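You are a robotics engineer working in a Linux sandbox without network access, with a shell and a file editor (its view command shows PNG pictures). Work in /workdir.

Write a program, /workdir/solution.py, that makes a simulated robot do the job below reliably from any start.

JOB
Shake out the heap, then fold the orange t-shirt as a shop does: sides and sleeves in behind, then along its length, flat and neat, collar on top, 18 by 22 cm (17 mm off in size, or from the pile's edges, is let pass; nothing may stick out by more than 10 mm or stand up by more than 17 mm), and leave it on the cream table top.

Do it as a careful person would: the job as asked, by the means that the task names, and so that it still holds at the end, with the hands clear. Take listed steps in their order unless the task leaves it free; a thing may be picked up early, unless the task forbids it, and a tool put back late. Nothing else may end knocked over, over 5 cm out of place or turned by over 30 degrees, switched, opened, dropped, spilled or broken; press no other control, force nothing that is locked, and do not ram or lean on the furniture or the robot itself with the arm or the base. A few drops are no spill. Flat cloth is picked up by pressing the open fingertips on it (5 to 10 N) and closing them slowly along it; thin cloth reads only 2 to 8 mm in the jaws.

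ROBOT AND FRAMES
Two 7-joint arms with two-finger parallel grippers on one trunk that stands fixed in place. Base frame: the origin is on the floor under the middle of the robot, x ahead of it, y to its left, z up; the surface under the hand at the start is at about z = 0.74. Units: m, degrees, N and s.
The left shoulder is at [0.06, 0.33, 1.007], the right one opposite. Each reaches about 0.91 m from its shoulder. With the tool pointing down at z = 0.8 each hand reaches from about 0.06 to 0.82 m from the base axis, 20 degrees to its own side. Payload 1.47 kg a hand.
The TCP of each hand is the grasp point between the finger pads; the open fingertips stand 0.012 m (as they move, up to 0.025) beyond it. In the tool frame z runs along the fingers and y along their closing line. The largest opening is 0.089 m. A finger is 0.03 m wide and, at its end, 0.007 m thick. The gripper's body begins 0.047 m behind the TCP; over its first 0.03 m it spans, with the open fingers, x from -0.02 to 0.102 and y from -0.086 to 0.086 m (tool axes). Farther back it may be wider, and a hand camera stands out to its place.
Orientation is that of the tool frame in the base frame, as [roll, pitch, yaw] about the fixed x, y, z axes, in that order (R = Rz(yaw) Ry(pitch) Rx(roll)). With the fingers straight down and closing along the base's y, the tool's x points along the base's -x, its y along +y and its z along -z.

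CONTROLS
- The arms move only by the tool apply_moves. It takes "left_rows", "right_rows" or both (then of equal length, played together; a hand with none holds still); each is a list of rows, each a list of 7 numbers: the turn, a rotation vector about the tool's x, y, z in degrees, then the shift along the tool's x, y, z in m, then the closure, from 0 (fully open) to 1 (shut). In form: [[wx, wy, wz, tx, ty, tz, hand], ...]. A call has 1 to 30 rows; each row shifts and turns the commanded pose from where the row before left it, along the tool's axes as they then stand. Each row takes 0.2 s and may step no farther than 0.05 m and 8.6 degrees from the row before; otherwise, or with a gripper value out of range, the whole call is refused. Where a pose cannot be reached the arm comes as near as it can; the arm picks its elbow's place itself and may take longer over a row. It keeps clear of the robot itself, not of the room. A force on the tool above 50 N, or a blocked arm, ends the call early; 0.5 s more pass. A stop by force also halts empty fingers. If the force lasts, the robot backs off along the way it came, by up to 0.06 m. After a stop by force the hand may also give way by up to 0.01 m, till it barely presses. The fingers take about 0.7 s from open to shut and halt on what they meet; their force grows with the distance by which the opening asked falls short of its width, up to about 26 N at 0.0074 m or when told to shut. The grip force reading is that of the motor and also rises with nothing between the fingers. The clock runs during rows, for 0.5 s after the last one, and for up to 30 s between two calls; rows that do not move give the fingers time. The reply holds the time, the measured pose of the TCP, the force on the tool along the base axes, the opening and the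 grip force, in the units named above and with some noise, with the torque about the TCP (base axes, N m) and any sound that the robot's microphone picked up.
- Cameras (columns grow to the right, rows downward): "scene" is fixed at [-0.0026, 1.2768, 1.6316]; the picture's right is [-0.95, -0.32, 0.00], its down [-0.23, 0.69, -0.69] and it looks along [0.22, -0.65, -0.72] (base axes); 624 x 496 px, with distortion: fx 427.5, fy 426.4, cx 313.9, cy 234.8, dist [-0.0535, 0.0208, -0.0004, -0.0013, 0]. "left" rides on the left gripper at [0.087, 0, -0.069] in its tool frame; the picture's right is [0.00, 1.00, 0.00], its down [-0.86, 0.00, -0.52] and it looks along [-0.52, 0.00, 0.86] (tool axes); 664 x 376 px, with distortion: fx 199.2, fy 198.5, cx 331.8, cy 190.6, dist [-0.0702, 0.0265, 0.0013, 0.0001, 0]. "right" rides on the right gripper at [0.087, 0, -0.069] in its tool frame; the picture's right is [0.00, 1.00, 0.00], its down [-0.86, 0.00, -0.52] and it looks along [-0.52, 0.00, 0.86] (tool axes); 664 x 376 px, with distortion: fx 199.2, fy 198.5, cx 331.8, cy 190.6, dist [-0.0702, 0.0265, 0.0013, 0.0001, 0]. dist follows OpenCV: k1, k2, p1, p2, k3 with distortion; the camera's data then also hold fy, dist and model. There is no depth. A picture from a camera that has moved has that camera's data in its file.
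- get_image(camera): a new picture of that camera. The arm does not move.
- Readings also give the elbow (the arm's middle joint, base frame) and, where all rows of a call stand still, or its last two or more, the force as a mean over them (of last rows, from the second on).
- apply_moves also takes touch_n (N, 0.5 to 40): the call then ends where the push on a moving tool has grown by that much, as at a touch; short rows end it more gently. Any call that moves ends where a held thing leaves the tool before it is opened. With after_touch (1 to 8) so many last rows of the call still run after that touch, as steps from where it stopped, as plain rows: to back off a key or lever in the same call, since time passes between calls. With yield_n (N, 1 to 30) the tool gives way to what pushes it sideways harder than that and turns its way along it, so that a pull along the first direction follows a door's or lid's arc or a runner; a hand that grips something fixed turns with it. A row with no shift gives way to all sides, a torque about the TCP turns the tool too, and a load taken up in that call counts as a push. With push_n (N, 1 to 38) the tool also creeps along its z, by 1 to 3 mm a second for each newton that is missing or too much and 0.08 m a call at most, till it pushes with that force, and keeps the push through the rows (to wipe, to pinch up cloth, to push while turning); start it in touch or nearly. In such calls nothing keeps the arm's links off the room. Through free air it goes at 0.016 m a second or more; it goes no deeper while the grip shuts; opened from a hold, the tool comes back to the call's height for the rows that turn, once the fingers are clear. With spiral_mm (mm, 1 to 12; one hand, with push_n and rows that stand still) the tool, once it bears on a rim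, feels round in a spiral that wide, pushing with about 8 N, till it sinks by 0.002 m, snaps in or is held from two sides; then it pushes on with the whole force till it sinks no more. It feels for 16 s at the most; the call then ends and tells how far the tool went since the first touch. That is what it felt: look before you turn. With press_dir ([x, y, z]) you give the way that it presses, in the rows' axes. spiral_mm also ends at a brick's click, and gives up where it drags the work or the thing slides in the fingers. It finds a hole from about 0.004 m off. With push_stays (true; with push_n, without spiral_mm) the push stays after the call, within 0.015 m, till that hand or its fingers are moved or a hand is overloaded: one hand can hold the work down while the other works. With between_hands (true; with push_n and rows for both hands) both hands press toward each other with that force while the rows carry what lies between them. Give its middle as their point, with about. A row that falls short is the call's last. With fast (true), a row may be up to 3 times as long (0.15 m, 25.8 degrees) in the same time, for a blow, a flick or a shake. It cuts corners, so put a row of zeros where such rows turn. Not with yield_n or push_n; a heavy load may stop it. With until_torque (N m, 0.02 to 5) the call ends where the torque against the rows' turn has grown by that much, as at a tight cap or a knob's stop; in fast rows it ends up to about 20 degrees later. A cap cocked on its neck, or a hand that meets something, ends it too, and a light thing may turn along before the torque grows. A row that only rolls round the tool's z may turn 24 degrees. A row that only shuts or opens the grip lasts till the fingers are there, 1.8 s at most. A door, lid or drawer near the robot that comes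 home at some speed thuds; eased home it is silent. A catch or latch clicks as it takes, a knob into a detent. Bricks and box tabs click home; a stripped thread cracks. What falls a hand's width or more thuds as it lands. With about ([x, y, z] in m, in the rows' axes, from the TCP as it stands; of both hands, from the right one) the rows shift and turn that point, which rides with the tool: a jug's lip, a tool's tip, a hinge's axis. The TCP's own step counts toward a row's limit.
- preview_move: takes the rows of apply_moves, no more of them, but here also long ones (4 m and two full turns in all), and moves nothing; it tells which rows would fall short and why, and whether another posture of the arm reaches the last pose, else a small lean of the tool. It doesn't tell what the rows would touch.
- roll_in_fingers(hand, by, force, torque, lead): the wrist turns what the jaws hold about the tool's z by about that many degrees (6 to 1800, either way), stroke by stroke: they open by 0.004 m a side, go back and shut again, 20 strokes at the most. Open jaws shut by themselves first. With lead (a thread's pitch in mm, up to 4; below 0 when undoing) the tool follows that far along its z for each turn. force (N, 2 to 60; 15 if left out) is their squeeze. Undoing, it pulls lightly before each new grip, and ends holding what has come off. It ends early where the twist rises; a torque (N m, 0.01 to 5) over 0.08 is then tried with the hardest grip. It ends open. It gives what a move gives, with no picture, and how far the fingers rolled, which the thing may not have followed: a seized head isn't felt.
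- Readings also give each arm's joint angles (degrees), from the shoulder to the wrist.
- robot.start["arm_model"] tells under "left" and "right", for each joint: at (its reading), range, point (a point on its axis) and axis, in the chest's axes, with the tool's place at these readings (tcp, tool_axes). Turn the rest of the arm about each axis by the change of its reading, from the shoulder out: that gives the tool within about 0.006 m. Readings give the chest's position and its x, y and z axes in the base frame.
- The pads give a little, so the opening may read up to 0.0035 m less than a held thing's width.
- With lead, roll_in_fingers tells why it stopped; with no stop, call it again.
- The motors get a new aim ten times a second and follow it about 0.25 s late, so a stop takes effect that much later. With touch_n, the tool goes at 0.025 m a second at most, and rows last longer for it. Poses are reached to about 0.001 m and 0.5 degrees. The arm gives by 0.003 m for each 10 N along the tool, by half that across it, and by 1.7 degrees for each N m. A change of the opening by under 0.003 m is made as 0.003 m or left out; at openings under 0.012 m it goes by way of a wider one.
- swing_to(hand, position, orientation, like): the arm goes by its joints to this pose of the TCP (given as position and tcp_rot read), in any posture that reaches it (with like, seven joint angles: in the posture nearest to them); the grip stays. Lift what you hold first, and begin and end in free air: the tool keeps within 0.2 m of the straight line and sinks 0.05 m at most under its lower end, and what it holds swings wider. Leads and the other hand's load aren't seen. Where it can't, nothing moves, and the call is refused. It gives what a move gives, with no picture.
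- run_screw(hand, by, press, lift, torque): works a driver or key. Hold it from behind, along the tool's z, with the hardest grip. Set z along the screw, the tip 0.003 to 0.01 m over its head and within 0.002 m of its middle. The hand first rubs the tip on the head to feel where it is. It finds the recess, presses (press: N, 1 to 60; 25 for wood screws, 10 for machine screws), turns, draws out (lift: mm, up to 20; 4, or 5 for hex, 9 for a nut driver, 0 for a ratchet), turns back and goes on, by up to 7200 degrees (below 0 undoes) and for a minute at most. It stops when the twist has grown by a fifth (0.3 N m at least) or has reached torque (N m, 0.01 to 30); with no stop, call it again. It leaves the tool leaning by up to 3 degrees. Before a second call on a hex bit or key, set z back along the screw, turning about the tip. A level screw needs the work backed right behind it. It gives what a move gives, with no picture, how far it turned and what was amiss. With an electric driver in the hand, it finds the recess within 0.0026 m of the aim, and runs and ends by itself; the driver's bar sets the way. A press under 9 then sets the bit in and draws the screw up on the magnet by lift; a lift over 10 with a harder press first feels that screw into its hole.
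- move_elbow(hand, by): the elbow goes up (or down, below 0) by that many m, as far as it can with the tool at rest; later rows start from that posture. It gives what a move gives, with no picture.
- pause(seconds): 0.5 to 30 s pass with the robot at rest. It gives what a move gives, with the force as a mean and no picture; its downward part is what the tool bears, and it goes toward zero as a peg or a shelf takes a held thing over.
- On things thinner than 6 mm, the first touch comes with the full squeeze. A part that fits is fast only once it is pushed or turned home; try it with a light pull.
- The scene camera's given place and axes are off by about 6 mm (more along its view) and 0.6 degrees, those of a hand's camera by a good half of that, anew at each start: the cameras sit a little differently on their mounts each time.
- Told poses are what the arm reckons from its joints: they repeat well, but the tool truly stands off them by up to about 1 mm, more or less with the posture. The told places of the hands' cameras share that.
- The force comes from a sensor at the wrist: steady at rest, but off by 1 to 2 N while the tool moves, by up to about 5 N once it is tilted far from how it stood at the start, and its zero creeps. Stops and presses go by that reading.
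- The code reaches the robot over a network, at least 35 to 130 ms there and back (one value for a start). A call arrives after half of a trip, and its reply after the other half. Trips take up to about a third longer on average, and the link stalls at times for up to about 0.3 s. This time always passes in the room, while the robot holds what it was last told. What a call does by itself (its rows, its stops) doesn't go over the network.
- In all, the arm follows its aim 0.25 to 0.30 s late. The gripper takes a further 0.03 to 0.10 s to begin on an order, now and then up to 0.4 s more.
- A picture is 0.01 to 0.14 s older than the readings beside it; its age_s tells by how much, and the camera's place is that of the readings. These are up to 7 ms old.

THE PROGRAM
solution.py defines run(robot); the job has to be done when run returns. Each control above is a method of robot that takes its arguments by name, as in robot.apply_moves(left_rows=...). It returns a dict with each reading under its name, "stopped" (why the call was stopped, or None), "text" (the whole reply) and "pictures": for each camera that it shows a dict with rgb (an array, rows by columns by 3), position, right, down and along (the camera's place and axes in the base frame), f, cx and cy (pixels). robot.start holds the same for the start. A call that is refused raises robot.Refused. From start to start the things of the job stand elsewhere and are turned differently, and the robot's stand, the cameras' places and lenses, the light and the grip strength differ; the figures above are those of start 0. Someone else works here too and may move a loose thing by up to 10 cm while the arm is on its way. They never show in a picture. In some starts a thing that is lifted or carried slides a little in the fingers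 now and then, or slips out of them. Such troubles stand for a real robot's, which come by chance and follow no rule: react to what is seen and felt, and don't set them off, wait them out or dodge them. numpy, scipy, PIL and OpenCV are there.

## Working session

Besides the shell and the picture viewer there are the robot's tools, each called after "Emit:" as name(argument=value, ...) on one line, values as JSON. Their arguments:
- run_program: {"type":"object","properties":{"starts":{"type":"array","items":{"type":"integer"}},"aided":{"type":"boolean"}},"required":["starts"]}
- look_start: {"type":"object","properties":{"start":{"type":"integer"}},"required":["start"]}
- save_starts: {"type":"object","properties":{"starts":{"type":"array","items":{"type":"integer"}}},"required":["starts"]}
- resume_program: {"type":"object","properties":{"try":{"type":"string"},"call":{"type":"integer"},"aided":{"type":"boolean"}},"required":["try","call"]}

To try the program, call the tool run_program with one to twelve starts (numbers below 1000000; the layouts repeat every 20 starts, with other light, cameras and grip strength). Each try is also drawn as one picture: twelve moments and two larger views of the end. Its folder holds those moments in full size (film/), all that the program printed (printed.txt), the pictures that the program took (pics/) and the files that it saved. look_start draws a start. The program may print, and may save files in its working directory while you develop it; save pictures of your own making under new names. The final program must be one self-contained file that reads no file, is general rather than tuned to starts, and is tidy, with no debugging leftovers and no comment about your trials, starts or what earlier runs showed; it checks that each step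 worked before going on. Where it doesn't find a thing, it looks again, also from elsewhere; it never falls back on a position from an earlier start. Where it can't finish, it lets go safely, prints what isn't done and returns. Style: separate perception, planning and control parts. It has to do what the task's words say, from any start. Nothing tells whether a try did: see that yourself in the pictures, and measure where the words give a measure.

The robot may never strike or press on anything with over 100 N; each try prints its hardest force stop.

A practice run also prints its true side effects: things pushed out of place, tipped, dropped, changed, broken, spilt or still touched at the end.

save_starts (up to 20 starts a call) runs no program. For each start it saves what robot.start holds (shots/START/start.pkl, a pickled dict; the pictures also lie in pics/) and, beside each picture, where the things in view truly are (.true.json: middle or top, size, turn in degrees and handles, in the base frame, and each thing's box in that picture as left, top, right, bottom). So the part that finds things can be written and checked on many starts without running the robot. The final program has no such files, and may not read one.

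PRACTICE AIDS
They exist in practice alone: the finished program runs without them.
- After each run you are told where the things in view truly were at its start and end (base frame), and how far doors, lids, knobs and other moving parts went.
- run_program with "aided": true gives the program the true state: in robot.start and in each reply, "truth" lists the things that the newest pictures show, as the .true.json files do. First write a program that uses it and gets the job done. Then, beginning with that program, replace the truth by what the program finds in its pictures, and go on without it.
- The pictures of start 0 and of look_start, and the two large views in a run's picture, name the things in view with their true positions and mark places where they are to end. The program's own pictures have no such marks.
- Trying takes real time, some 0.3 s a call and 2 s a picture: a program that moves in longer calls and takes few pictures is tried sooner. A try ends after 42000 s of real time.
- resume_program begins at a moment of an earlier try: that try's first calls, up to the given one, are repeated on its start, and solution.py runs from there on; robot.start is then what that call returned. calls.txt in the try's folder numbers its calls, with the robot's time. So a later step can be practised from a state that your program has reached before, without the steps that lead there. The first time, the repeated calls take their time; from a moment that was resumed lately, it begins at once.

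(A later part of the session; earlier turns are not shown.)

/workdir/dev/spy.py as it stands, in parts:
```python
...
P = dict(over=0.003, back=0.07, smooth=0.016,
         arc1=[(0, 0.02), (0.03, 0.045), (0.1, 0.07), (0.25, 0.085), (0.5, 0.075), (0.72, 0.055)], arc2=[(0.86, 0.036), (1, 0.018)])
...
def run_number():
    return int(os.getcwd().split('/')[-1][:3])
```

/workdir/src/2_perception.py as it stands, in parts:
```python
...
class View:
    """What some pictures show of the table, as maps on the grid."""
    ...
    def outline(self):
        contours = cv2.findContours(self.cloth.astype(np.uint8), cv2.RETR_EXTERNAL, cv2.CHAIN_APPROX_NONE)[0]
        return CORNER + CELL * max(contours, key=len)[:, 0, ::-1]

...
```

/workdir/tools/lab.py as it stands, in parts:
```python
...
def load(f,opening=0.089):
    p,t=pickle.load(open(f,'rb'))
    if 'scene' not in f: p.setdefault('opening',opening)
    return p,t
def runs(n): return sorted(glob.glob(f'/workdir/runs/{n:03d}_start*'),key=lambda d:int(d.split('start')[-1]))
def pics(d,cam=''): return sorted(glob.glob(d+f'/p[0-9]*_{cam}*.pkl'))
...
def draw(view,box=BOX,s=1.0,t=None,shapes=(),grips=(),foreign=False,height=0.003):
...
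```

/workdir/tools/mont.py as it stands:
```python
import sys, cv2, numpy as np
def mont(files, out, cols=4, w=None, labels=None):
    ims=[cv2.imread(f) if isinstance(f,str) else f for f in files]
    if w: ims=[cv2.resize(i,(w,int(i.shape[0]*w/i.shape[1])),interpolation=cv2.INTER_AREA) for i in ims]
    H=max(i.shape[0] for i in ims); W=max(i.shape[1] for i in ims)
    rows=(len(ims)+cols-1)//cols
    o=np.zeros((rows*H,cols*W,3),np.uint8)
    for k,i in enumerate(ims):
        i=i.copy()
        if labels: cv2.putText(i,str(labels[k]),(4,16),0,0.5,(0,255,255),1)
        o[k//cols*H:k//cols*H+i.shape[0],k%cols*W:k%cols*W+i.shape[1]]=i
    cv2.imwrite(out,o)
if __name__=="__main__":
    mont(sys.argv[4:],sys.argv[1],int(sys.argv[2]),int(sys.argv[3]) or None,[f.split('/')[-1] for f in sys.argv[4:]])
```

```bash
cd /workdir && cat src/4_control.py; cat dev/spy.py dev/exp9.py tools/build.sh tools/lab.py tools/fin.py
```

```text
# ---------------------------------------------------------------------------------------------
# Control
# ---------------------------------------------------------------------------------------------

GAPE = 0.05
UPRIGHT = (0, 0)
PARK = dict(left=dict(xy=(0.35, 0.72), z=0.3, facing=60, lean=UPRIGHT, width=OPEN),
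            right=dict(xy=(0.3, -0.25), z=0.3, facing=30, lean=UPRIGHT, width=OPEN))


class Moved(Mishap):
    """The shirt no longer lies where it was seen."""


class Motion:
    """A chain of straight legs for one or both hands, played in as few calls as possible."""

    def __init__(self, arms, fast):
        self.arms, self.fast = arms, fast
        self.paths = {hand: [arms.aim[hand]] for hand in HANDS}
        self.moving = set()

    def to(self, step=0.045, rows=1, **changes):
        """Adds a leg. A hand's change holds fields of its Pose, a shift `by` or a `turn`."""
        scale, goals = 2.8 if self.fast else 1.0, {}
        for hand in HANDS:
            start = goal = self.paths[hand][-1]
            if hand in changes:
                change = {name: np.asarray(value, float) for name, value in changes[hand].items()}
                shift, turn = change.pop("by", np.zeros(3)), change.pop("turn", 0)
                goal = replace(start, **change)
                goal = replace(goal, xy=goal.xy + shift[:2], z=goal.z + shift[2], facing=goal.facing + turn)
                goal = leaned_to_reach(hand, goal)
                self.moving.add(hand)
            angle = np.hypot(goal.facing - start.facing, length(goal.lean - start.lean))
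            rows = max(rows, length(goal.position - start.position) / (step * scale), angle / (7.4 * scale))
            goals[hand] = goal
        rows = int(np.ceil(rows - 1e-6))
        for hand, goal in goals.items():
            start = self.paths[hand][-1]
            self.paths[hand] += [start.toward(goal, k / rows) for k in range(1, rows + 1)]
        return self

    def all(self, hands, step=0.045, rows=1, **change):
        return self.to(step, rows, **{hand: change for hand in hands})

    def dwell(self, hands):
        """Gives the fingers a moment."""
        return self.all(hands, turn=0.7).all(hands, turn=-0.7)

    def attempt(self, **options):
        """Plays the legs and returns whether every hand came to their end."""
        paths = {hand: self.paths[hand][1:] for hand in HANDS if hand in self.moving}
        return self.arms.play(paths, dict(options, fast=True) if self.fast else options)

    def run(self, **options):
        if not self.attempt(**options):
            raise Mishap(self.arms.reading["stopped"] or "a hand fell short of its aim")


class Arms:
    """The robot, with each hand's last aim."""

    def __init__(self, robot):
        self.robot, self.reading = robot, robot.start
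        self.aim = {hand: self.measured(hand, OPEN if self.opening(hand) > 0.02 else 0.0) for hand in HANDS}

    def opening(self, hand):
        return self.reading[hand + "_width"]

    def holds(self, hand):
        return self.aim[hand].width < 0.001 and self.opening(hand) > 0.0013

    def measured(self, hand, width):
        position = np.array(self.reading[hand + "_position"], float)
        rotation = Rotation.from_euler("xyz", self.reading[hand + "_tcp_rot"], degrees=True)
        along = rotation.apply([0, 0, 1])
        lean = direction(along[:2]) * np.degrees(np.arccos(np.clip(-along[2], -1, 1)))
        upright = Rotation.from_rotvec([-lean[1], lean[0], 0], degrees=True) * rotation
        facing = nearest_turn(heading(upright.apply([1, 0, 0])), bearing(hand, position[:2]))
        tip = position + FINGERTIP * along
        return Pose(tip[:2], tip[2] - TABLE_Z, facing, lean, width)

    def motion(self, fast=False):
        return Motion(self, fast)

    def rows(self, hand, path):
        rows, here = [], self.measured(hand, 0.0)
        for pose in path:
            back = here.rotation.inv()
            rows.append([float(v) for v in (*(back * pose.rotation).as_rotvec(degrees=True),
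                                            *back.apply(pose.position - here.position),
                                            np.clip(1 - pose.width / OPEN, 0, 1))])
            here = pose
        return rows

    def play(self, paths, options):
        for first in range(0, len(next(iter(paths.values()))), 30):
            parts = {hand: path[first:first + 30] for hand, path in paths.items()}
            rows = {hand + "_rows": self.rows(hand, part) for hand, part in parts.items()}
            try:
                self.reading = self.robot.apply_moves(**rows, **options)
            except self.robot.Refused as refusal:
                self.aim = {hand: self.measured(hand, self.aim[hand].width) for hand in HANDS}
                raise Mishap(f"a move was refused: {refusal}")
            if not all([self.follow(hand, part) for hand, part in parts.items()]) or self.reading["stopped"]:
                return False
        return True

    def follow(self, hand, path):
        """Sets the hand's aim to where it came along a path, and returns whether that is the path's end."""
        here = self.measured(hand, 0.0)

        def gap(pose):
            return length(pose.position - here.position) + (pose.rotation.inv() * here.rotation).magnitude() / 10

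        arrived = gap(path[-1]) < 0.02
        reached = path[-1] if arrived else min([self.aim[hand], *path], key=gap)
        self.aim[hand] = reached if gap(reached) < 0.004 else replace(
            here, facing=nearest_turn(here.facing, reached.facing), width=reached.width)
        return arrived

    def picture(self, camera):
        picture = dict(self.robot.get_image(camera=camera)["pictures"][camera])
        if camera in HANDS:
            picture["opening"] = self.opening(camera)
        return picture


def park(arms, hand):
    if length(arms.aim[hand].xy - PARK[hand]["xy"]) > 0.02:
        arms.motion(fast=True).to(**{hand: PARK[hand]}).run()


def look(arms, hand, centre, facing, height):
    """A picture from above a place, or from as near to it as the hand gets."""
    reach = np.clip(radius(hand, centre), 0.3, 0.66)
    xy = BASE[hand][:2] + reach * unit(bearing(hand, centre)) - 0.02 * unit(facing)
    arms.motion(fast=True).to(**{hand: dict(xy=xy, z=height - 0.11, facing=facing, lean=10 * unit(facing), width=OPEN)}
                              ).attempt()
    return arms.picture(hand)


def survey(arms, centre, height):
    """Two pictures from opposite sides, in which the errors of the camera's mount cancel."""
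    park(arms, "right")
    facings = (90, -90) if arms.aim["left"].facing > 0 else (-90, 90)
    return [look(arms, "left", centre, facing, height) for facing in facings]


def check_hold(arms, hands):
    empty = [hand for hand in hands if not arms.holds(hand)]
    if empty:
        raise Mishap(f"the {empty[0]} hand holds no cloth")


def pinch(arms, grips, view=None):
    """Presses the open fingertips down across the edge and sweeps the outer one in to the inner one."""
    motion = arms.motion(fast=True)
    for hand, grip in grips.items():
        motion.to(**{hand: dict(xy=grip.point - GAPE / 2 * grip.inward, z=0.12, facing=grip.facing,
                                lean=grip.lean, width=GAPE)})
    motion.run()
    if view and not all(View([arms.picture(hand)]).agrees_with(view, grip.edge) for hand, grip in grips.items()):
        raise Moved("the shirt has moved")
    arms.motion().all(grips, z=0.003).run()
    closing = {hand: dict(xy=grip.point, width=0) for hand, grip in grips.items()}
    arms.motion().all(grips, rows=2).to(rows=4, **closing).dwell(grips).run(push_n=7)
    check_hold(arms, grips)


def release(arms, ways, sweep=0.025):
    """Opens each hand away from the cloth, so that the inner finger strokes the pinched edge flat."""
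    def moved(far, up, **change):
        return {hand: dict(by=(*(far * way), up), **change) for hand, way in ways.items()}

    motion = arms.motion().to(rows=2, **moved(0.018, 0, width=0.04)).dwell(ways)
    motion.to(rows=2, **moved(sweep, 0.004)).all(ways, by=(0, 0, 0.09)).run()


def let_go(arms):
    """Puts down whatever the hands still hold, over the free part of the table, and lifts them clear."""
    for hand, spot in (("right", (0.40, 0.10)), ("left", (0.42, 0.42))):
        motion = arms.motion()
        if arms.holds(hand) and arms.aim[hand].z > 0.16:
            motion.to(**{hand: dict(xy=spot, lean=UPRIGHT)}).to(**{hand: dict(z=0.04, lean=UPRIGHT)})
        if arms.aim[hand].width < 0.02:
            motion.to(rows=2, **{hand: dict(width=GAPE)}).dwell([hand])
        motion.to(**{hand: dict(z=max(motion.paths[hand][-1].z, 0.15))}).attempt()


def shake(arms, hands, way):
    motion = arms.motion(fast=True)
    for stroke in (0.12, -0.12) * 2:
        motion.all(hands, by=(*(stroke * way), 0)).all(hands)
    motion.run()
    check_hold(arms, hands)


def hang(arms, laying, ahead, above, laid=0.0, **change):
    """The hands' aims when so much of the hanging cloth has been laid."""
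    hanging = {hand: max(laying.depths[hand] - laid, 0) for hand in HANDS}
    return {hand: dict(xy=laying.ends[hand] + (hanging[hand] + ahead) * laying.way, z=hanging[hand] + above,
                       lean=UPRIGHT, **change) for hand in HANDS}


def lift(arms, laying):
    turn = laying.turn_from({hand: arms.aim[hand].xy for hand in HANDS})
    arms.motion().all(HANDS, by=(0, 0, 0.1)).to(**hang(arms, laying, -0.14, 0.04, turn=turn)).run()
    check_hold(arms, HANDS)


def lay(arms, laying):
    """Sets the hanging cloth's lower edge down and draws the rest flat toward the robot."""
    motion = arms.motion()
    for laid in (0, *sorted(laying.depths.values())):
        motion.to(**hang(arms, laying, 0.02, 0.015, laid))
    motion.to(rows=2, **hang(arms, laying, 0, 0.008, laid=1)).run()
    middle = (laying.ends["left"] + laying.ends["right"]) / 2 + 0.15 * laying.way
    closing = {hand: unit(arms.aim[hand].facing + 90) for hand in HANDS}
    release(arms, {hand: way * np.sign(way @ (laying.ends[hand] - middle)) for hand, way in closing.items()})


def lay_by_side(arms, view, grips, laying, by_sleeve):
    pinch(arms, grips, view)
    lift(arms, laying)
    if not by_sleeve:
        shake(arms, HANDS, laying.way)
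    lay(arms, laying)


def spread(arms):
    """Lifts the cloth by the two tips held, draws it taut, shakes it and lays it out."""
    span = length(arms.aim["left"].xy - arms.aim["right"].xy) - 0.01
    lift(arms, spread_laying(span))
    arms.motion().to(left=dict(by=(0, max(0.51 - span, 0.005), 0))).attempt(touch_n=2.0)
    laying = spread_laying(length(arms.aim["left"].xy - arms.aim["right"].xy) - 0.012)
    arms.motion().to(**hang(arms, laying, -0.14, 0.04)).run()
    shake(arms, HANDS, laying.way)
    lay(arms, laying)


def shake_out(arms, view, grip):
    """Shakes the shirt out by one tip, trails it over the table, and spreads it by that tip and the farthest."""
    pinch(arms, dict(left=grip), view)
    arms.motion().to(left=dict(z=0.24)).to(left=dict(xy=(0.42, 0.2), z=0.54, facing=0, lean=UPRIGHT)).run()
    shake(arms, ["left"], unit(0))
    arms.motion().to(left=dict(xy=(0.40, 0.08))).to(left=dict(xy=(0.40, 0.60), z=0.036, lean=UPRIGHT)
                                                    ).to(rows=2, left=dict(xy=(0.40, 0.64), z=0.021)).run()
    check_hold(arms, ["left"])
    trailing = View([look(arms, "right", (0.40, 0.22), -10, 0.42)])
    pinch(arms, dict(right=plan_second_grip(trailing, arms.aim["left"].xy)))
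    spread(arms)


def carry(arms, waypoints, way_back):
    """Takes both hands along waypoints. If one loses the cloth, the other puts it back where it lay."""
    motion = arms.motion()
    for waypoint in waypoints:
        motion.to(**waypoint)
    if motion.attempt() and all(map(arms.holds, HANDS)):
        return
    holding = [hand for hand in HANDS if arms.holds(hand)]
    if holding:
        motion = arms.motion().all(HANDS, by=(0, 0, 0.03))
        motion.to(**{hand: dict(xy=grip.point, z=0.012 if hand in holding else 0.06, lean=grip.lean)
                     for hand, grip in way_back.items()}).run()
        release(arms, {hand: -grip.inward for hand, grip in way_back.items()})
    raise Mishap("the cloth slipped during a fold")


def fold_side(arms, view, grips, targets, heights):
    pinch(arms, grips, view)
    arc = [{hand: dict(xy=grip.point + (1 - np.cos(t)) / 2 * (targets[hand] - grip.point), lean=UPRIGHT,
                       z=heights[hand] * min(1, 2 * t / np.pi) + 0.4 * np.sin(t) * length(targets[hand] - grip.point))
            for hand, grip in grips.items()} for t in np.linspace(0, np.pi, 11)[1:]]
    carry(arms, arc[:6], grips)
    carry(arms, arc[6:], grips)
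    release(arms, {hand: grip.inward for hand, grip in grips.items()}, sweep=0.015)


def slide(arms, frame, goal, at):
    """Presses the right hand's fingertips on the folded shirt and draws it over the table into another frame."""
    turn = nearest_turn(goal.angle - frame.angle, 0)
    arms.motion(fast=True).to(right=dict(xy=frame.place([at, 0]), z=0.1, facing=nearest_turn(frame.angle, 45),
                                         lean=UPRIGHT, width=OPEN)).run()
    arms.motion().to(right=dict(z=0.006 - fingertip_rise(OPEN))).run()
    arms.motion().to(rows=3, right={}).to(step=0.02, right=dict(xy=goal.place([at, 0]), turn=turn)).run(push_n=4)
    arms.motion().to(right=dict(z=0.1)).run()


def smooth_collar(arms, frame, targets):
    """Lets go, sets the shut fingers behind the pinched edge, and strokes it flat by opening them."""
    way = -frame.axes[0]
    motion = arms.motion().all(HANDS, rows=2, by=(*(0.008 * way), 0.003), width=0.03).dwell(HANDS).all(HANDS, by=(0, 0, 0.05))
    motion.to(rows=2, **{hand: dict(xy=frame.place(targets[hand] + [0.032, 0]), width=0) for hand in HANDS})
    motion.all(HANDS, z=P["smooth"])
    for width in np.linspace(0.014, 0.084, 6):
        motion.all(HANDS, by=(*(0.007 * way), 0), z=P["smooth"] - fingertip_rise(width), width=width)
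    motion.dwell(HANDS).all(HANDS, by=(0, 0, 0.09)).run()


def fold_length(arms, view, frame, wary):
    """Draws the strip back from the table's end, then lays its collar end over onto the hem."""
    grips = shoulder_grips(view, frame)
    targets = plan_length_fold(view, frame, grips)
    pinch(arms, grips, view if wary else None)
    drawn = Frame(frame.place([P["back"], 0]), frame.angle)
    starts = {hand: frame.local(grip.point) for hand, grip in grips.items()}

    def waypoint(frame, share, z):
        return {hand: dict(xy=frame.place(starts[hand] + share * (targets[hand] - starts[hand])), z=z,
                           lean=grip.lean + 250 * P["back"] * max(1 - 2 * share, 0) * frame.axes[0])
                for hand, grip in grips.items()}

    way_back = {hand: replace(grip, edge=grip.edge + P["back"] * frame.axes[0]) for hand, grip in grips.items()}
    carry(arms, [waypoint(drawn, share, z) for share, z in P["arc1"]], way_back)
    frame = follow_hem(view, frame, View([arms.picture(hand) for hand in HANDS], 0.006), drawn)
    NOTE("hem", drawn, frame)
    carry(arms, [waypoint(frame, share, z) for share, z in P["arc2"]], way_back)
    arms.picture("left"); arms.picture("right")
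    smooth_collar(arms, frame, targets)
    return frame




import os, sys, time, pickle, json
P = dict(over=0.003, back=0.07, smooth=0.016,
         arc1=[(0, 0.02), (0.03, 0.045), (0.1, 0.07), (0.25, 0.085), (0.5, 0.075), (0.72, 0.055)], arc2=[(0.86, 0.036), (1, 0.018)])
LOG = None
def NOTE(*a):
    if LOG: print('##', *a, file=LOG)
class Spy:
    """Development only: logs calls, truth and pictures."""
    def __init__(s, robot, limit=1e9, scene=False):
        global LOG
        s.robot, s.start, s.Refused, s.t0, s.limit, s.scene = robot, robot.start, robot.Refused, time.time(), limit, scene
        LOG = s.log = open('log.txt', 'w', buffering=1); s.clock = robot.start['clock']; s.n = 0; s.truth = None; s.last = robot.start
        s.keep(robot.start)
    def keep(s, r):
        for t in r.get('truth') or []:
            if 'shirt' in t['name']: s.truth = t
    def say(s, *a): print(*a, file=s.log)
    def __getattr__(s, name):
        def call(**kw):
            if time.time()-s.t0 > s.limit: raise TimeoutError
            t = time.time(); r = getattr(s.robot, name)(**kw); s.n += 1; s.keep(r)
            if name == 'get_image':
                p = dict(r['pictures'][kw['camera']])
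                if kw['camera'] in HANDS: p['opening'] = s.last[kw['camera']+'_width']
                pickle.dump((p, s.truth if r.get('truth') else None), open(f"p{s.n:03d}_{kw['camera']}.pkl", 'wb'))
                s.say(f"{s.n} pic {kw['camera']}", *([s.truth['own_corners'], s.truth['neck'], s.truth['top_z'], s.truth['lies_open']] if r.get('truth') and s.truth else []))
            elif 'clock' in r:
                hs = [h for h in HANDS if h+'_rows' in kw or kw.get('hand') == h]
                s.say(f"{s.n} {name[:5]} {len(kw.get(hs[0]+'_rows', [])) if hs else ''}r {time.time()-t:.0f}/{r['clock']-s.clock:.1f} t{r['clock']}",
                      *[f"{h[0]}{np.round(r[h+'_position'],3).tolist()} F{r[h+'_force']} w{r[h+'_width']*1000:.1f}" for h in hs], (r['stopped'] or '')[:90],
                      *[l[:160] for l in r['text'].split('\n') if not l.startswith(('left', 'right', 'clock', 'chest', 'truth', 'pictures', 'stopped'))])
                s.clock = r['clock']; s.last = r
                if s.scene and any(r[h+'_width'] < 0.015 and r[h+'_position'][2] > 0.9 for h in hs): s.get_image(camera='scene')
            return r
        return call
def start_number():
    return int(os.getcwd().split('start')[-1].split('_')[0])
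def run_number():
    return int(os.getcwd().split('/')[-1][:3])


def body(spy, k):
    a = Arms(spy)
    view = View([dict(pickle.load(open(f'/workdir/runs/018_start2/{f}.pkl', 'rb'))[0], opening=0.089) for f in ('p025_left', 'p027_left')], 0.005)
    frame, share = fit_shape(view, SHAPES[2], 75); NOTE(frame, share, lies_as(view, frame, 2, 1), can_fold_length(frame))
    if k == 1: P.update(arc1=[(0, 0.02), (0.03, 0.06), (0.1, 0.10), (0.25, 0.14), (0.5, 0.13), (0.72, 0.08)], arc2=[(0.86, 0.042), (1, 0.018)])
    frame = fold_length(a, view, frame, True)
    survey(a, frame.place([0.11, 0]), 0.30); a.picture('scene')

def run(robot):
    spy = Spy(robot, 75*60)
    try: body(spy, run_number()-21)
    except TimeoutError: spy.say('timeout')
#!/bin/bash
cd /workdir; cat "$@" > solution.py; echo "BUILT = $(date +%s)" >> solution.py; python3 -m py_compile solution.py && echo built
import sys,glob,pickle,json,os; sys.path[:0]=['/workdir','/workdir/tools']
import numpy as np, cv2
for f in sorted(glob.glob('/workdir/src/[123]_*.py')): exec(open(f).read())
from mont import mont
def load(f,opening=0.089):
    p,t=pickle.load(open(f,'rb'))
    if 'scene' not in f: p.setdefault('opening',opening)
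    return p,t
def runs(n): return sorted(glob.glob(f'/workdir/runs/{n:03d}_start*'),key=lambda d:int(d.split('start')[-1]))
def pics(d,cam=''): return sorted(glob.glob(d+f'/p[0-9]*_{cam}*.pkl'))
BOX=(0.14,0.82,-0.15,0.72)
def px(xy,box=BOX,s=1.0): return ((np.asarray(xy)-[box[0],box[2]])/CELL*s)[...,::-1].round().astype(np.int32)
def draw(view,box=BOX,s=1.0,t=None,shapes=(),grips=(),foreign=False,height=0.003):
    acc=np.zeros((*CELLS,3)); W=np.zeros(CELLS)
    for p in view.pictures:
        rgb,seen=from_above(p,height); w=np.minimum(ndimage.distance_transform_edt(seen),10)*(1e-3 if W.any() else 1)
        acc+=w[...,None]*rgb[...,::-1]*(170/np.percentile(rgb[seen].max(1),60)); W+=w
    im=np.clip(acc/np.maximum(W,1e-9)[...,None],0,255).astype(np.uint8)
    if foreign: im[view.to_border<0]=(im[view.to_border<0]*0.5+[60,0,60]).astype(np.uint8)
    a=((np.array([box[0],box[2]])-CORNER)/CELL).round().astype(int); b=((np.array([box[1],box[3]])-CORNER)/CELL).round().astype(int)
    im=cv2.resize(im[a[0]:b[0],a[1]:b[1]],None,fx=s,fy=s,interpolation=cv2.INTER_AREA if s<1 else cv2.INTER_CUBIC).copy()
    if t:
        for k,q in enumerate(t['own_corners']+[t['neck']]):
            cv2.circle(im,tuple(px(q[:2],box,s).tolist()),3,[(255,0,0),(255,0,0),(0,200,0),(0,200,0),(255,0,255)][k],1)
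    for sh in shapes: cv2.polylines(im,[px(sh,box,s)],True,(255,255,0),1)
    for g in grips: cv2.line(im,tuple(px(g.edge,box,s).tolist()),tuple(px(g.point,box,s).tolist()),(0,0,0),2)
    return im
exec(open('/workdir/tools/top.py').read()); import stereo
ims=[];lab=[]
for n in sys.argv[1:]:
  for d in runs(int(n)):
    L=[pickle.load(open(f,'rb')) for f in pics(d,'left')[-2:]]; ps=[l[0] for l in L]; t=L[-1][1]
    H,C,G=stereo.relief(ps,t['centre'],0.15,levels=np.arange(-0.012,0.056,0.001))
    ims.append(stereo.show(H,C,ps[0],G,1.6)); lab.append(d.split('/')[-1]+f" top {t['top_z']}"); print(d,t)
mont(ims,'/workdir/tmp/b.png',1 if len(ims)<3 else 2,None,lab)
```

```bash
cd /workdir && python3 - <<'E'
s=open('dev/exp9.py').read()
a=s.index("    if k == 1"); b=s.index("    frame = fold_length")
s=s[:a]+'''    if k == 0: P.update(arc1=[(0, 0.02), (0.03, 0.05), (0.12, 0.09), (0.3, 0.135), (0.5, 0.16), (0.65, 0.158)], arc2=[(0.8, 0.135), (0.9, 0.10), (0.97, 0.06), (1, 0.018)])
    if k == 1: P.update(arc1=[(0, 0.02), (0.03, 0.05), (0.12, 0.09), (0.3, 0.125), (0.5, 0.14), (0.7, 0.135), (0.85, 0.11)], arc2=[(0.95, 0.08), (1, 0.05), (1, 0.018)])
'''+s[b:]
s=s.replace('run_number()-21','run_number()-23')
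open('dev/exp9.py','w').write(s)
E
tools/build.sh src/1_*.py src/2_*.py src/3_*.py src/4_*.py dev/spy.py dev/exp9.py
```

```text
built
```

Emit:
resume_program(try="018_start2", call=108, aided=true)

```text
start 2: the program ran to its end; ended at 195 s after 18 calls; force stops 0; side effects: none; picture: runs/023_start2/film.png
truly, at the start (base frame, m): cream table top top [0.597, 0.378, 0.74], turned 90.0 degrees; orange t-shirt middle [0.584, 0.379, 0.772], its own corners (two of the hem, then the upper outer ends) [[0.663, 0.384, 0.741], [0.591, 0.375, 0.741], [0.534, 0.477, 0.741], [0.639, 0.302, 0.741]], the middle of its top edge [0.5, 0.401, 0.745], 20% lying open; shallow tiffin tin middle [0.487, -0.322, 0.763], turned 90.0 degrees; shallow tiffin tin middle [0.632, -0.322, 0.763], turned 90.0 degrees; laundry tub middle [0.77, 0.052, 0.775], turned -69.0 degrees
truly, at the end (base frame, m): cream table top top [0.597, 0.378, 0.74], turned 90.0 degrees; orange t-shirt middle [0.344, 0.051, 0.753], its own corners (two of the hem, then the upper outer ends) [[0.355, -0.055, 0.751], [0.3, -0.042, 0.747], [0.397, 0.029, 0.762], [0.394, 0.042, 0.749]], the middle of its top edge [0.336, -0.05, 0.751], 26% lying open; shallow tiffin tin middle [0.487, -0.322, 0.763], turned 90.0 degrees; shallow tiffin tin middle [0.487, -0.462, 0.763], turned 90.0 degrees
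```

Emit:
resume_program(try="018_start2", call=108, aided=true)

```text
start 2: the program ran to its end; ended at 194 s after 18 calls; force stops 0; side effects: none; picture: runs/024_start2/film.png
truly, at the start (base frame, m): cream table top top [0.597, 0.378, 0.74], turned 90.0 degrees; orange t-shirt middle [0.584, 0.379, 0.772], its own corners (two of the hem, then the upper outer ends) [[0.663, 0.384, 0.741], [0.591, 0.375, 0.741], [0.534, 0.477, 0.741], [0.639, 0.302, 0.741]], the middle of its top edge [0.5, 0.401, 0.745], 20% lying open; shallow tiffin tin middle [0.487, -0.322, 0.763], turned 90.0 degrees; shallow tiffin tin middle [0.632, -0.322, 0.763], turned 90.0 degrees; laundry tub middle [0.77, 0.052, 0.775], turned -69.0 degrees
truly, at the end (base frame, m): cream table top top [0.597, 0.378, 0.74], turned 90.0 degrees; orange t-shirt middle [0.341, 0.054, 0.753], its own corners (two of the hem, then the upper outer ends) [[0.359, -0.049, 0.751], [0.303, -0.04, 0.746], [0.399, 0.03, 0.755], [0.362, 0.071, 0.745]], the middle of its top edge [0.337, -0.048, 0.751], 26% lying open; shallow tiffin tin middle [0.487, -0.322, 0.763], turned 90.0 degrees; shallow tiffin tin middle [0.487, -0.462, 0.763], turned 90.0 degrees
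```

```bash
cd /workdir && cat runs/023_start2/log.txt runs/024_start2/log.txt | cut -c1-260; python3 tools/fin.py 23 24; cat tools/stereo.py tools/top.py
```

```text
## Frame(origin=array([ 0.3089894 , -0.09432483]), angle=74.04797207191923) 0.8183594029985851 True True
1 apply 11r 18/4.4 t174.0 l[0.352, 0.32, 0.884] F[-0.5, -0.1, -0.8] w50.5 r[0.488, 0.27, 0.884] F[0.1, -0.3, 0.6] w49.5 
2 pic left [[0.343, -0.106, 0.753], [0.287, -0.087, 0.747], [0.456, 0.199, 0.753], [0.346, 0.227, 0.757]] [0.431, 0.311, 0.742] 0.768 0.52
3 pic right [[0.343, -0.106, 0.753], [0.287, -0.087, 0.747], [0.456, 0.199, 0.753], [0.346, 0.227, 0.757]] [0.431, 0.311, 0.742] 0.768 0.52
4 apply 3r 19/1.7 t175.7 l[0.351, 0.319, 0.768] F[-0.7, 0.0, 1.2] w50.5 r[0.488, 0.271, 0.771] F[-0.5, -2.2, 6.7] w50.5 
5 apply 8r 96/2.4 t178.1 l[0.346, 0.296, 0.769] F[0.5, 0.7, 7.8] w3.6 r[0.48, 0.249, 0.769] F[1.1, 1.7, 8.4] w2.6 
6 apply 12r 128/3.2 t181.3 l[0.301, 0.148, 0.919] F[0.0, 0.0, -0.5] w3.6 r[0.443, 0.108, 0.917] F[0.1, -0.2, 0.0] w2.6 
7 pic left [[0.357, -0.043, 0.753], [0.3, -0.023, 0.747], [0.433, 0.13, 0.835], [0.405, 0.068, 0.783]] [0.38, 0.142, 0.895] 0.915 0.3
8 pic right [[0.357, -0.043, 0.753], [0.3, -0.023, 0.747], [0.433, 0.13, 0.835], [0.402, 0.068, 0.783]] [0.38, 0.142, 0.895] 0.915 0.3
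## hem Frame(origin=array([ 0.32822767, -0.02702038]), angle=74.04797207191923) Frame(origin=array([ 0.32315525, -0.03226631]), angle=72.5077697207066)
9 apply 7r 76/2.4 t183.7 l[0.265, 0.03, 0.783] F[0.1, -0.3, 1.3] w3.6 r[0.406, -0.01, 0.783] F[0.0, -0.4, 2.3] w2.6 
10 pic left [[0.356, -0.041, 0.755], [0.3, -0.023, 0.747], [0.404, 0.035, 0.765], [0.404, 0.05, 0.749]] [0.346, 0.021, 0.769] 0.779 0.26
11 pic right [[0.356, -0.041, 0.754], [0.3, -0.023, 0.747], [0.404, 0.035, 0.765], [0.404, 0.05, 0.749]] [0.346, 0.021, 0.769] 0.779 0.26
12 apply 20r 132/4.8 t188.5 l[0.264, 0.021, 0.86] F[-0.2, -0.1, -0.4] w84.5 r[0.404, -0.021, 0.859] F[0.1, -0.8, 0.2] w83.5 
13 apply 3r 8/1.5 t190.0 r[0.3, -0.249, 1.066] F[0.3, -0.5, 0.4] w86.8 
14 apply 4r 9/2.3 t192.3 l[0.355, 0.097, 0.953] F[-0.8, 0.2, -0.5] w87.1 
15 pic left [[0.355, -0.055, 0.751], [0.3, -0.042, 0.747], [0.397, 0.029, 0.762], [0.394, 0.042, 0.749]] [0.336, -0.05, 0.751] 0.778 0.26
16 apply 9r 14/2.4 t194.7 l[0.356, 0.048, 0.954] F[0.1, 0.1, -0.2] w87.1 
17 pic left [[0.355, -0.055, 0.751], [0.3, -0.042, 0.747], [0.397, 0.029, 0.762], [0.394, 0.042, 0.749]] [0.336, -0.05, 0.751] 0.778 0.26
18 pic scene [[0.355, -0.055, 0.751], [0.3, -0.042, 0.747], [0.397, 0.029, 0.762], [0.394, 0.042, 0.749]] [0.336, -0.05, 0.751] 0.778 0.26
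## Frame(origin=array([ 0.3089894 , -0.09432483]), angle=74.04797207191923) 0.8183594029985851 True True
1 apply 11r 17/3.9 t173.5 l[0.352, 0.319, 0.884] F[-0.1, 0.1, -0.5] w50.5 r[0.488, 0.27, 0.884] F[0.4, -0.5, 0.2] w49.5 
2 pic left [[0.343, -0.106, 0.753], [0.287, -0.087, 0.747], [0.456, 0.199, 0.753], [0.346, 0.227, 0.757]] [0.431, 0.311, 0.742] 0.768 0.52
3 pic right [[0.343, -0.106, 0.753], [0.287, -0.087, 0.747], [0.456, 0.199, 0.753], [0.346, 0.227, 0.757]] [0.431, 0.311, 0.742] 0.768 0.52
4 apply 3r 17/1.6 t175.1 l[0.351, 0.32, 0.768] F[0.1, -0.3, 0.5] w50.5 r[0.489, 0.27, 0.77] F[-0.5, -1.9, 5.8] w50.8 
5 apply 8r 82/2.5 t177.6 l[0.347, 0.295, 0.769] F[0.9, -0.4, 9.6] w4.0 r[0.481, 0.25, 0.769] F[-0.2, 1.8, 10.0] w2.6 
6 apply 14r 91/3.4 t181.0 l[0.28, 0.083, 0.869] F[-0.1, -0.5, 0.0] w3.6 r[0.423, 0.043, 0.869] F[-0.6, 0.0, 0.3] w2.6 
7 pic left [[0.353, -0.04, 0.753], [0.297, -0.019, 0.747], [0.417, 0.067, 0.794], [0.375, 0.084, 0.745]] [0.36, 0.076, 0.848] 0.866 0.28
8 pic right [[0.353, -0.04, 0.753], [0.297, -0.019, 0.747], [0.417, 0.066, 0.793], [0.375, 0.084, 0.745]] [0.36, 0.076, 0.847] 0.866 0.28
## hem Frame(origin=array([ 0.32822767, -0.02702038]), angle=74.04797207191923) Frame(origin=array([ 0.31965188, -0.02811126]), angle=71.92328198757343)
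9 apply 3r 39/1.6 t182.6 l[0.262, 0.034, 0.783] F[0.0, -0.6, 1.7] w3.6 r[0.403, -0.007, 0.782] F[0.3, -0.4, 1.2] w2.6 
10 pic left [[0.351, -0.039, 0.754], [0.297, -0.019, 0.747], [0.402, 0.032, 0.758], [0.375, 0.079, 0.745]] [0.342, 0.03, 0.767] 0.78 0.26
11 pic right [[0.351, -0.039, 0.754], [0.297, -0.019, 0.747], [0.402, 0.031, 0.758], [0.375, 0.079, 0.745]] [0.342, 0.03, 0.767] 0.78 0.26
12 apply 20r 93/5.5 t188.1 l[0.26, 0.026, 0.858] F[0.1, 0.2, -0.3] w84.2 r[0.401, -0.017, 0.859] F[0.0, -0.7, 0.1] w83.5 
13 apply 3r 3/1.5 t189.6 r[0.301, -0.251, 1.065] F[0.6, -1.0, 0.4] w86.5 
14 apply 4r 3/1.4 t191.0 l[0.354, 0.102, 0.954] F[-0.6, 0.2, -0.5] w88.1 
15 pic left [[0.359, -0.049, 0.751], [0.303, -0.04, 0.746], [0.399, 0.03, 0.755], [0.362, 0.071, 0.745]] [0.337, -0.048, 0.751] 0.776 0.26
16 apply 9r 6/2.5 t193.5 l[0.354, 0.052, 0.954] F[0.5, 0.0, 0.1] w88.1 
17 pic left [[0.359, -0.049, 0.751], [0.303, -0.04, 0.746], [0.399, 0.03, 0.755], [0.362, 0.071, 0.745]] [0.337, -0.048, 0.751] 0.776 0.26
18 pic scene [[0.359, -0.049, 0.751], [0.303, -0.04, 0.746], [0.399, 0.03, 0.755], [0.362, 0.071, 0.745]] [0.337, -0.048, 0.751] 0.776 0.26
/workdir/runs/023_start2 {'name': 'orange t-shirt', 'centre': [0.344, 0.051, 0.753], 'corners': [[0.235, -0.038, 0.742], [0.408, -0.069, 0.742], [0.442, 0.135, 0.756], [0.268, 0.153, 0.757]], 'top_z': 0.778, 'own_corners': [[0.355, -0.055, 0.751], [0.3, -0.042, 0.747], [0.397, 0.029, 0.762], [0.394, 0.042, 0.749]], 'lies_open': 0.26, 'neck': [0.336, -0.05, 0.751]}
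/workdir/runs/024_start2 {'name': 'orange t-shirt', 'centre': [0.341, 0.054, 0.753], 'corners': [[0.238, -0.04, 0.742], [0.408, -0.063, 0.742], [0.435, 0.142, 0.757], [0.253, 0.144, 0.751]], 'top_z': 0.776, 'own_corners': [[0.359, -0.049, 0.751], [0.303, -0.04, 0.746], [0.399, 0.03, 0.755], [0.362, 0.071, 0.745]], 'lies_open': 0.26, 'neck': [0.337, -0.048, 0.751]}
exec(open('/workdir/tools/top.py').read())
def relief(pictures, centre, half=0.16, step=0.001, levels=np.arange(-0.006,0.062,0.001), win=5):
    ax=np.arange(-half,half,step); G=np.stack(np.meshgrid(centre[0]+ax,centre[1]+ax,indexing='ij'),-1)
    greys=[np.log(np.asarray(p['rgb'],np.float32)[...,:2].mean(2)+8) for p in pictures]
    cost=[]
    for h in levels:
        P=np.dstack([G,np.full(G.shape[:2],TABLE_Z+h)]); vs=[]
        for p,g in zip(pictures,greys):
            u,v=project(p,P); im=cv2.remap(g,u,v,cv2.INTER_CUBIC)
            im=cv2.GaussianBlur(im,(0,0),0.8)-cv2.GaussianBlur(im,(0,0),3)
            vs.append(im/np.sqrt(cv2.GaussianBlur(im*im,(0,0),2)+1e-5))
        vs=np.array(vs); n=len(vs)
        cost.append(cv2.GaussianBlur((vs.sum(0)**2-(vs**2).sum(0))/(n*(n-1)),(0,0),win))
    cost=np.array(cost); return levels[cost.argmax(0)],cost.max(0),G
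def show(H,C,p,G,s=1.6):
    u,v=project(p,np.dstack([G,TABLE_Z+np.where(C>0.2,H,0)])); rgb=cv2.remap(p['rgb'],u,v,cv2.INTER_LINEAR)[...,::-1]
    col=cv2.applyColorMap(np.clip(H/0.05*255,0,255).astype(np.uint8),cv2.COLORMAP_JET); col[C<0.2]=0
    return cv2.resize(np.hstack([rgb,col]),None,fx=s,fy=s)
if __name__=='__main__':
    L=[pickle.load(open(f,'rb')) for f in sys.argv[1:]]; ps=[l[0] for l in L]
    H,C,G=relief(ps,L[0][1]['centre']); cv2.imwrite('/workdir/tmp/a.png',show(H,C,ps[0],G)); print(np.percentile(H[C>0.3],[5,25,50,75,95,99]),L[0][1]['top_z'])
import sys,glob,pickle; sys.path[:0]=['/workdir','/workdir/tools']
import numpy as np, cv2
exec(open('/workdir/dev/base.py').read()); exec(open('/workdir/dev/see.py').read())
exec(open('/workdir/dev/fit.py').read())
from mont import mont
def topview(f,box=(0.12,0.75,-0.1,0.72),s=1.0,truth=True):
    p,t=pickle.load(open(f,'rb')); rgb,seen=from_above(p,0.003,'scene' not in f)
    im=np.clip(rgb[...,::-1]*(170/np.percentile(rgb[seen].max(1),60)),0,255).astype(np.uint8).copy()
    if t and truth:
        for k,q in enumerate(t['own_corners']+[t['neck']]):
            cv2.circle(im,tuple(cell_of(q[:2])[::-1].astype(int)),3,[(255,0,0),(255,0,0),(0,200,0),(0,200,0),(255,0,255)][k],1)
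    a=cell_of([box[0],box[2]]).astype(int); b=cell_of([box[1],box[3]]).astype(int)
    return cv2.resize(im[a[0]:b[0],a[1]:b[1]],None,fx=s,fy=s)
def runs(n): return sorted(glob.glob(f'/workdir/runs/{n:03d}_start*'),key=lambda d:int(d.split('start')[-1]))
def pics(d,cam=''): return sorted(glob.glob(d+f'/p[0-9]*_{cam}*.pkl'))
```

View /workdir/tmp/b.png

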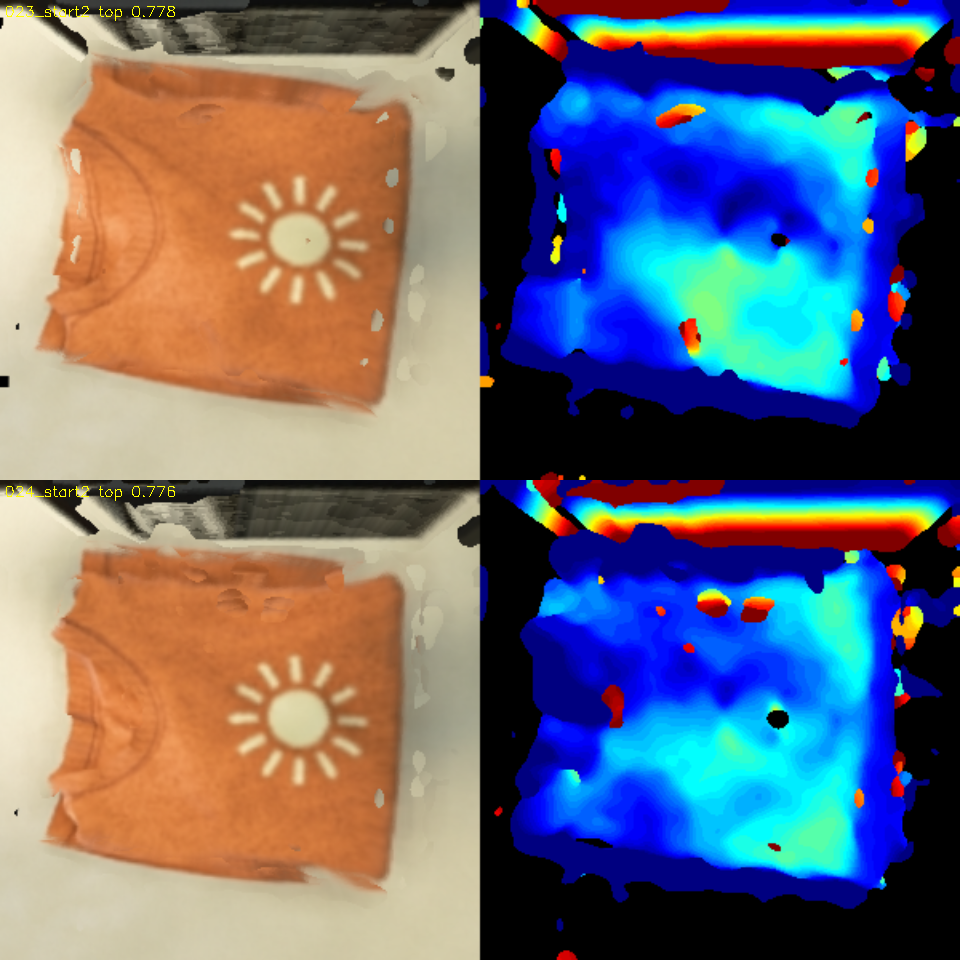

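```bash
cd /workdir && cat > tmp/v.py <<'E'
exec(open('/workdir/tools/lab.py').read())
ims=[];lab=[]
for n in map(int,sys.argv[1:]):
  for d in runs(n):
    L=[load(f) for f in pics(d,'left')[-2:]]; ps=[l[0] for l in L]; t=L[-1][1]
    c=t['centre']; box=(max(c[0]-0.15,0.14),max(c[0]-0.15,0.14)+0.3,c[1]-0.15,c[1]+0.15)
    v=View(ps,0.012); r=cv2.minAreaRect(v.outline.astype(np.float32)); print(d,r)
    for p in ps:
        w=View([p],0.012); im=draw(w,box,3.2,None,[cv2.boxPoints(r),np.array(t['corners'])[:,:2]],height=0.012); ims.append(im); lab.append(d.split('/')[-1])
mont(ims,'/workdir/tmp/a.png',2,None,lab)
E
python3 tmp/v.py 23 24
```

```text
/workdir/runs/023_start2 ((0.34060969948768616, 0.04485315829515457), (0.21044465899467468, 0.1861179918050766), 84.05313873291016)
/workdir/runs/024_start2 ((0.33895382285118103, 0.04716925323009491), (0.20923292636871338, 0.18859809637069702), 86.8201904296875)
```

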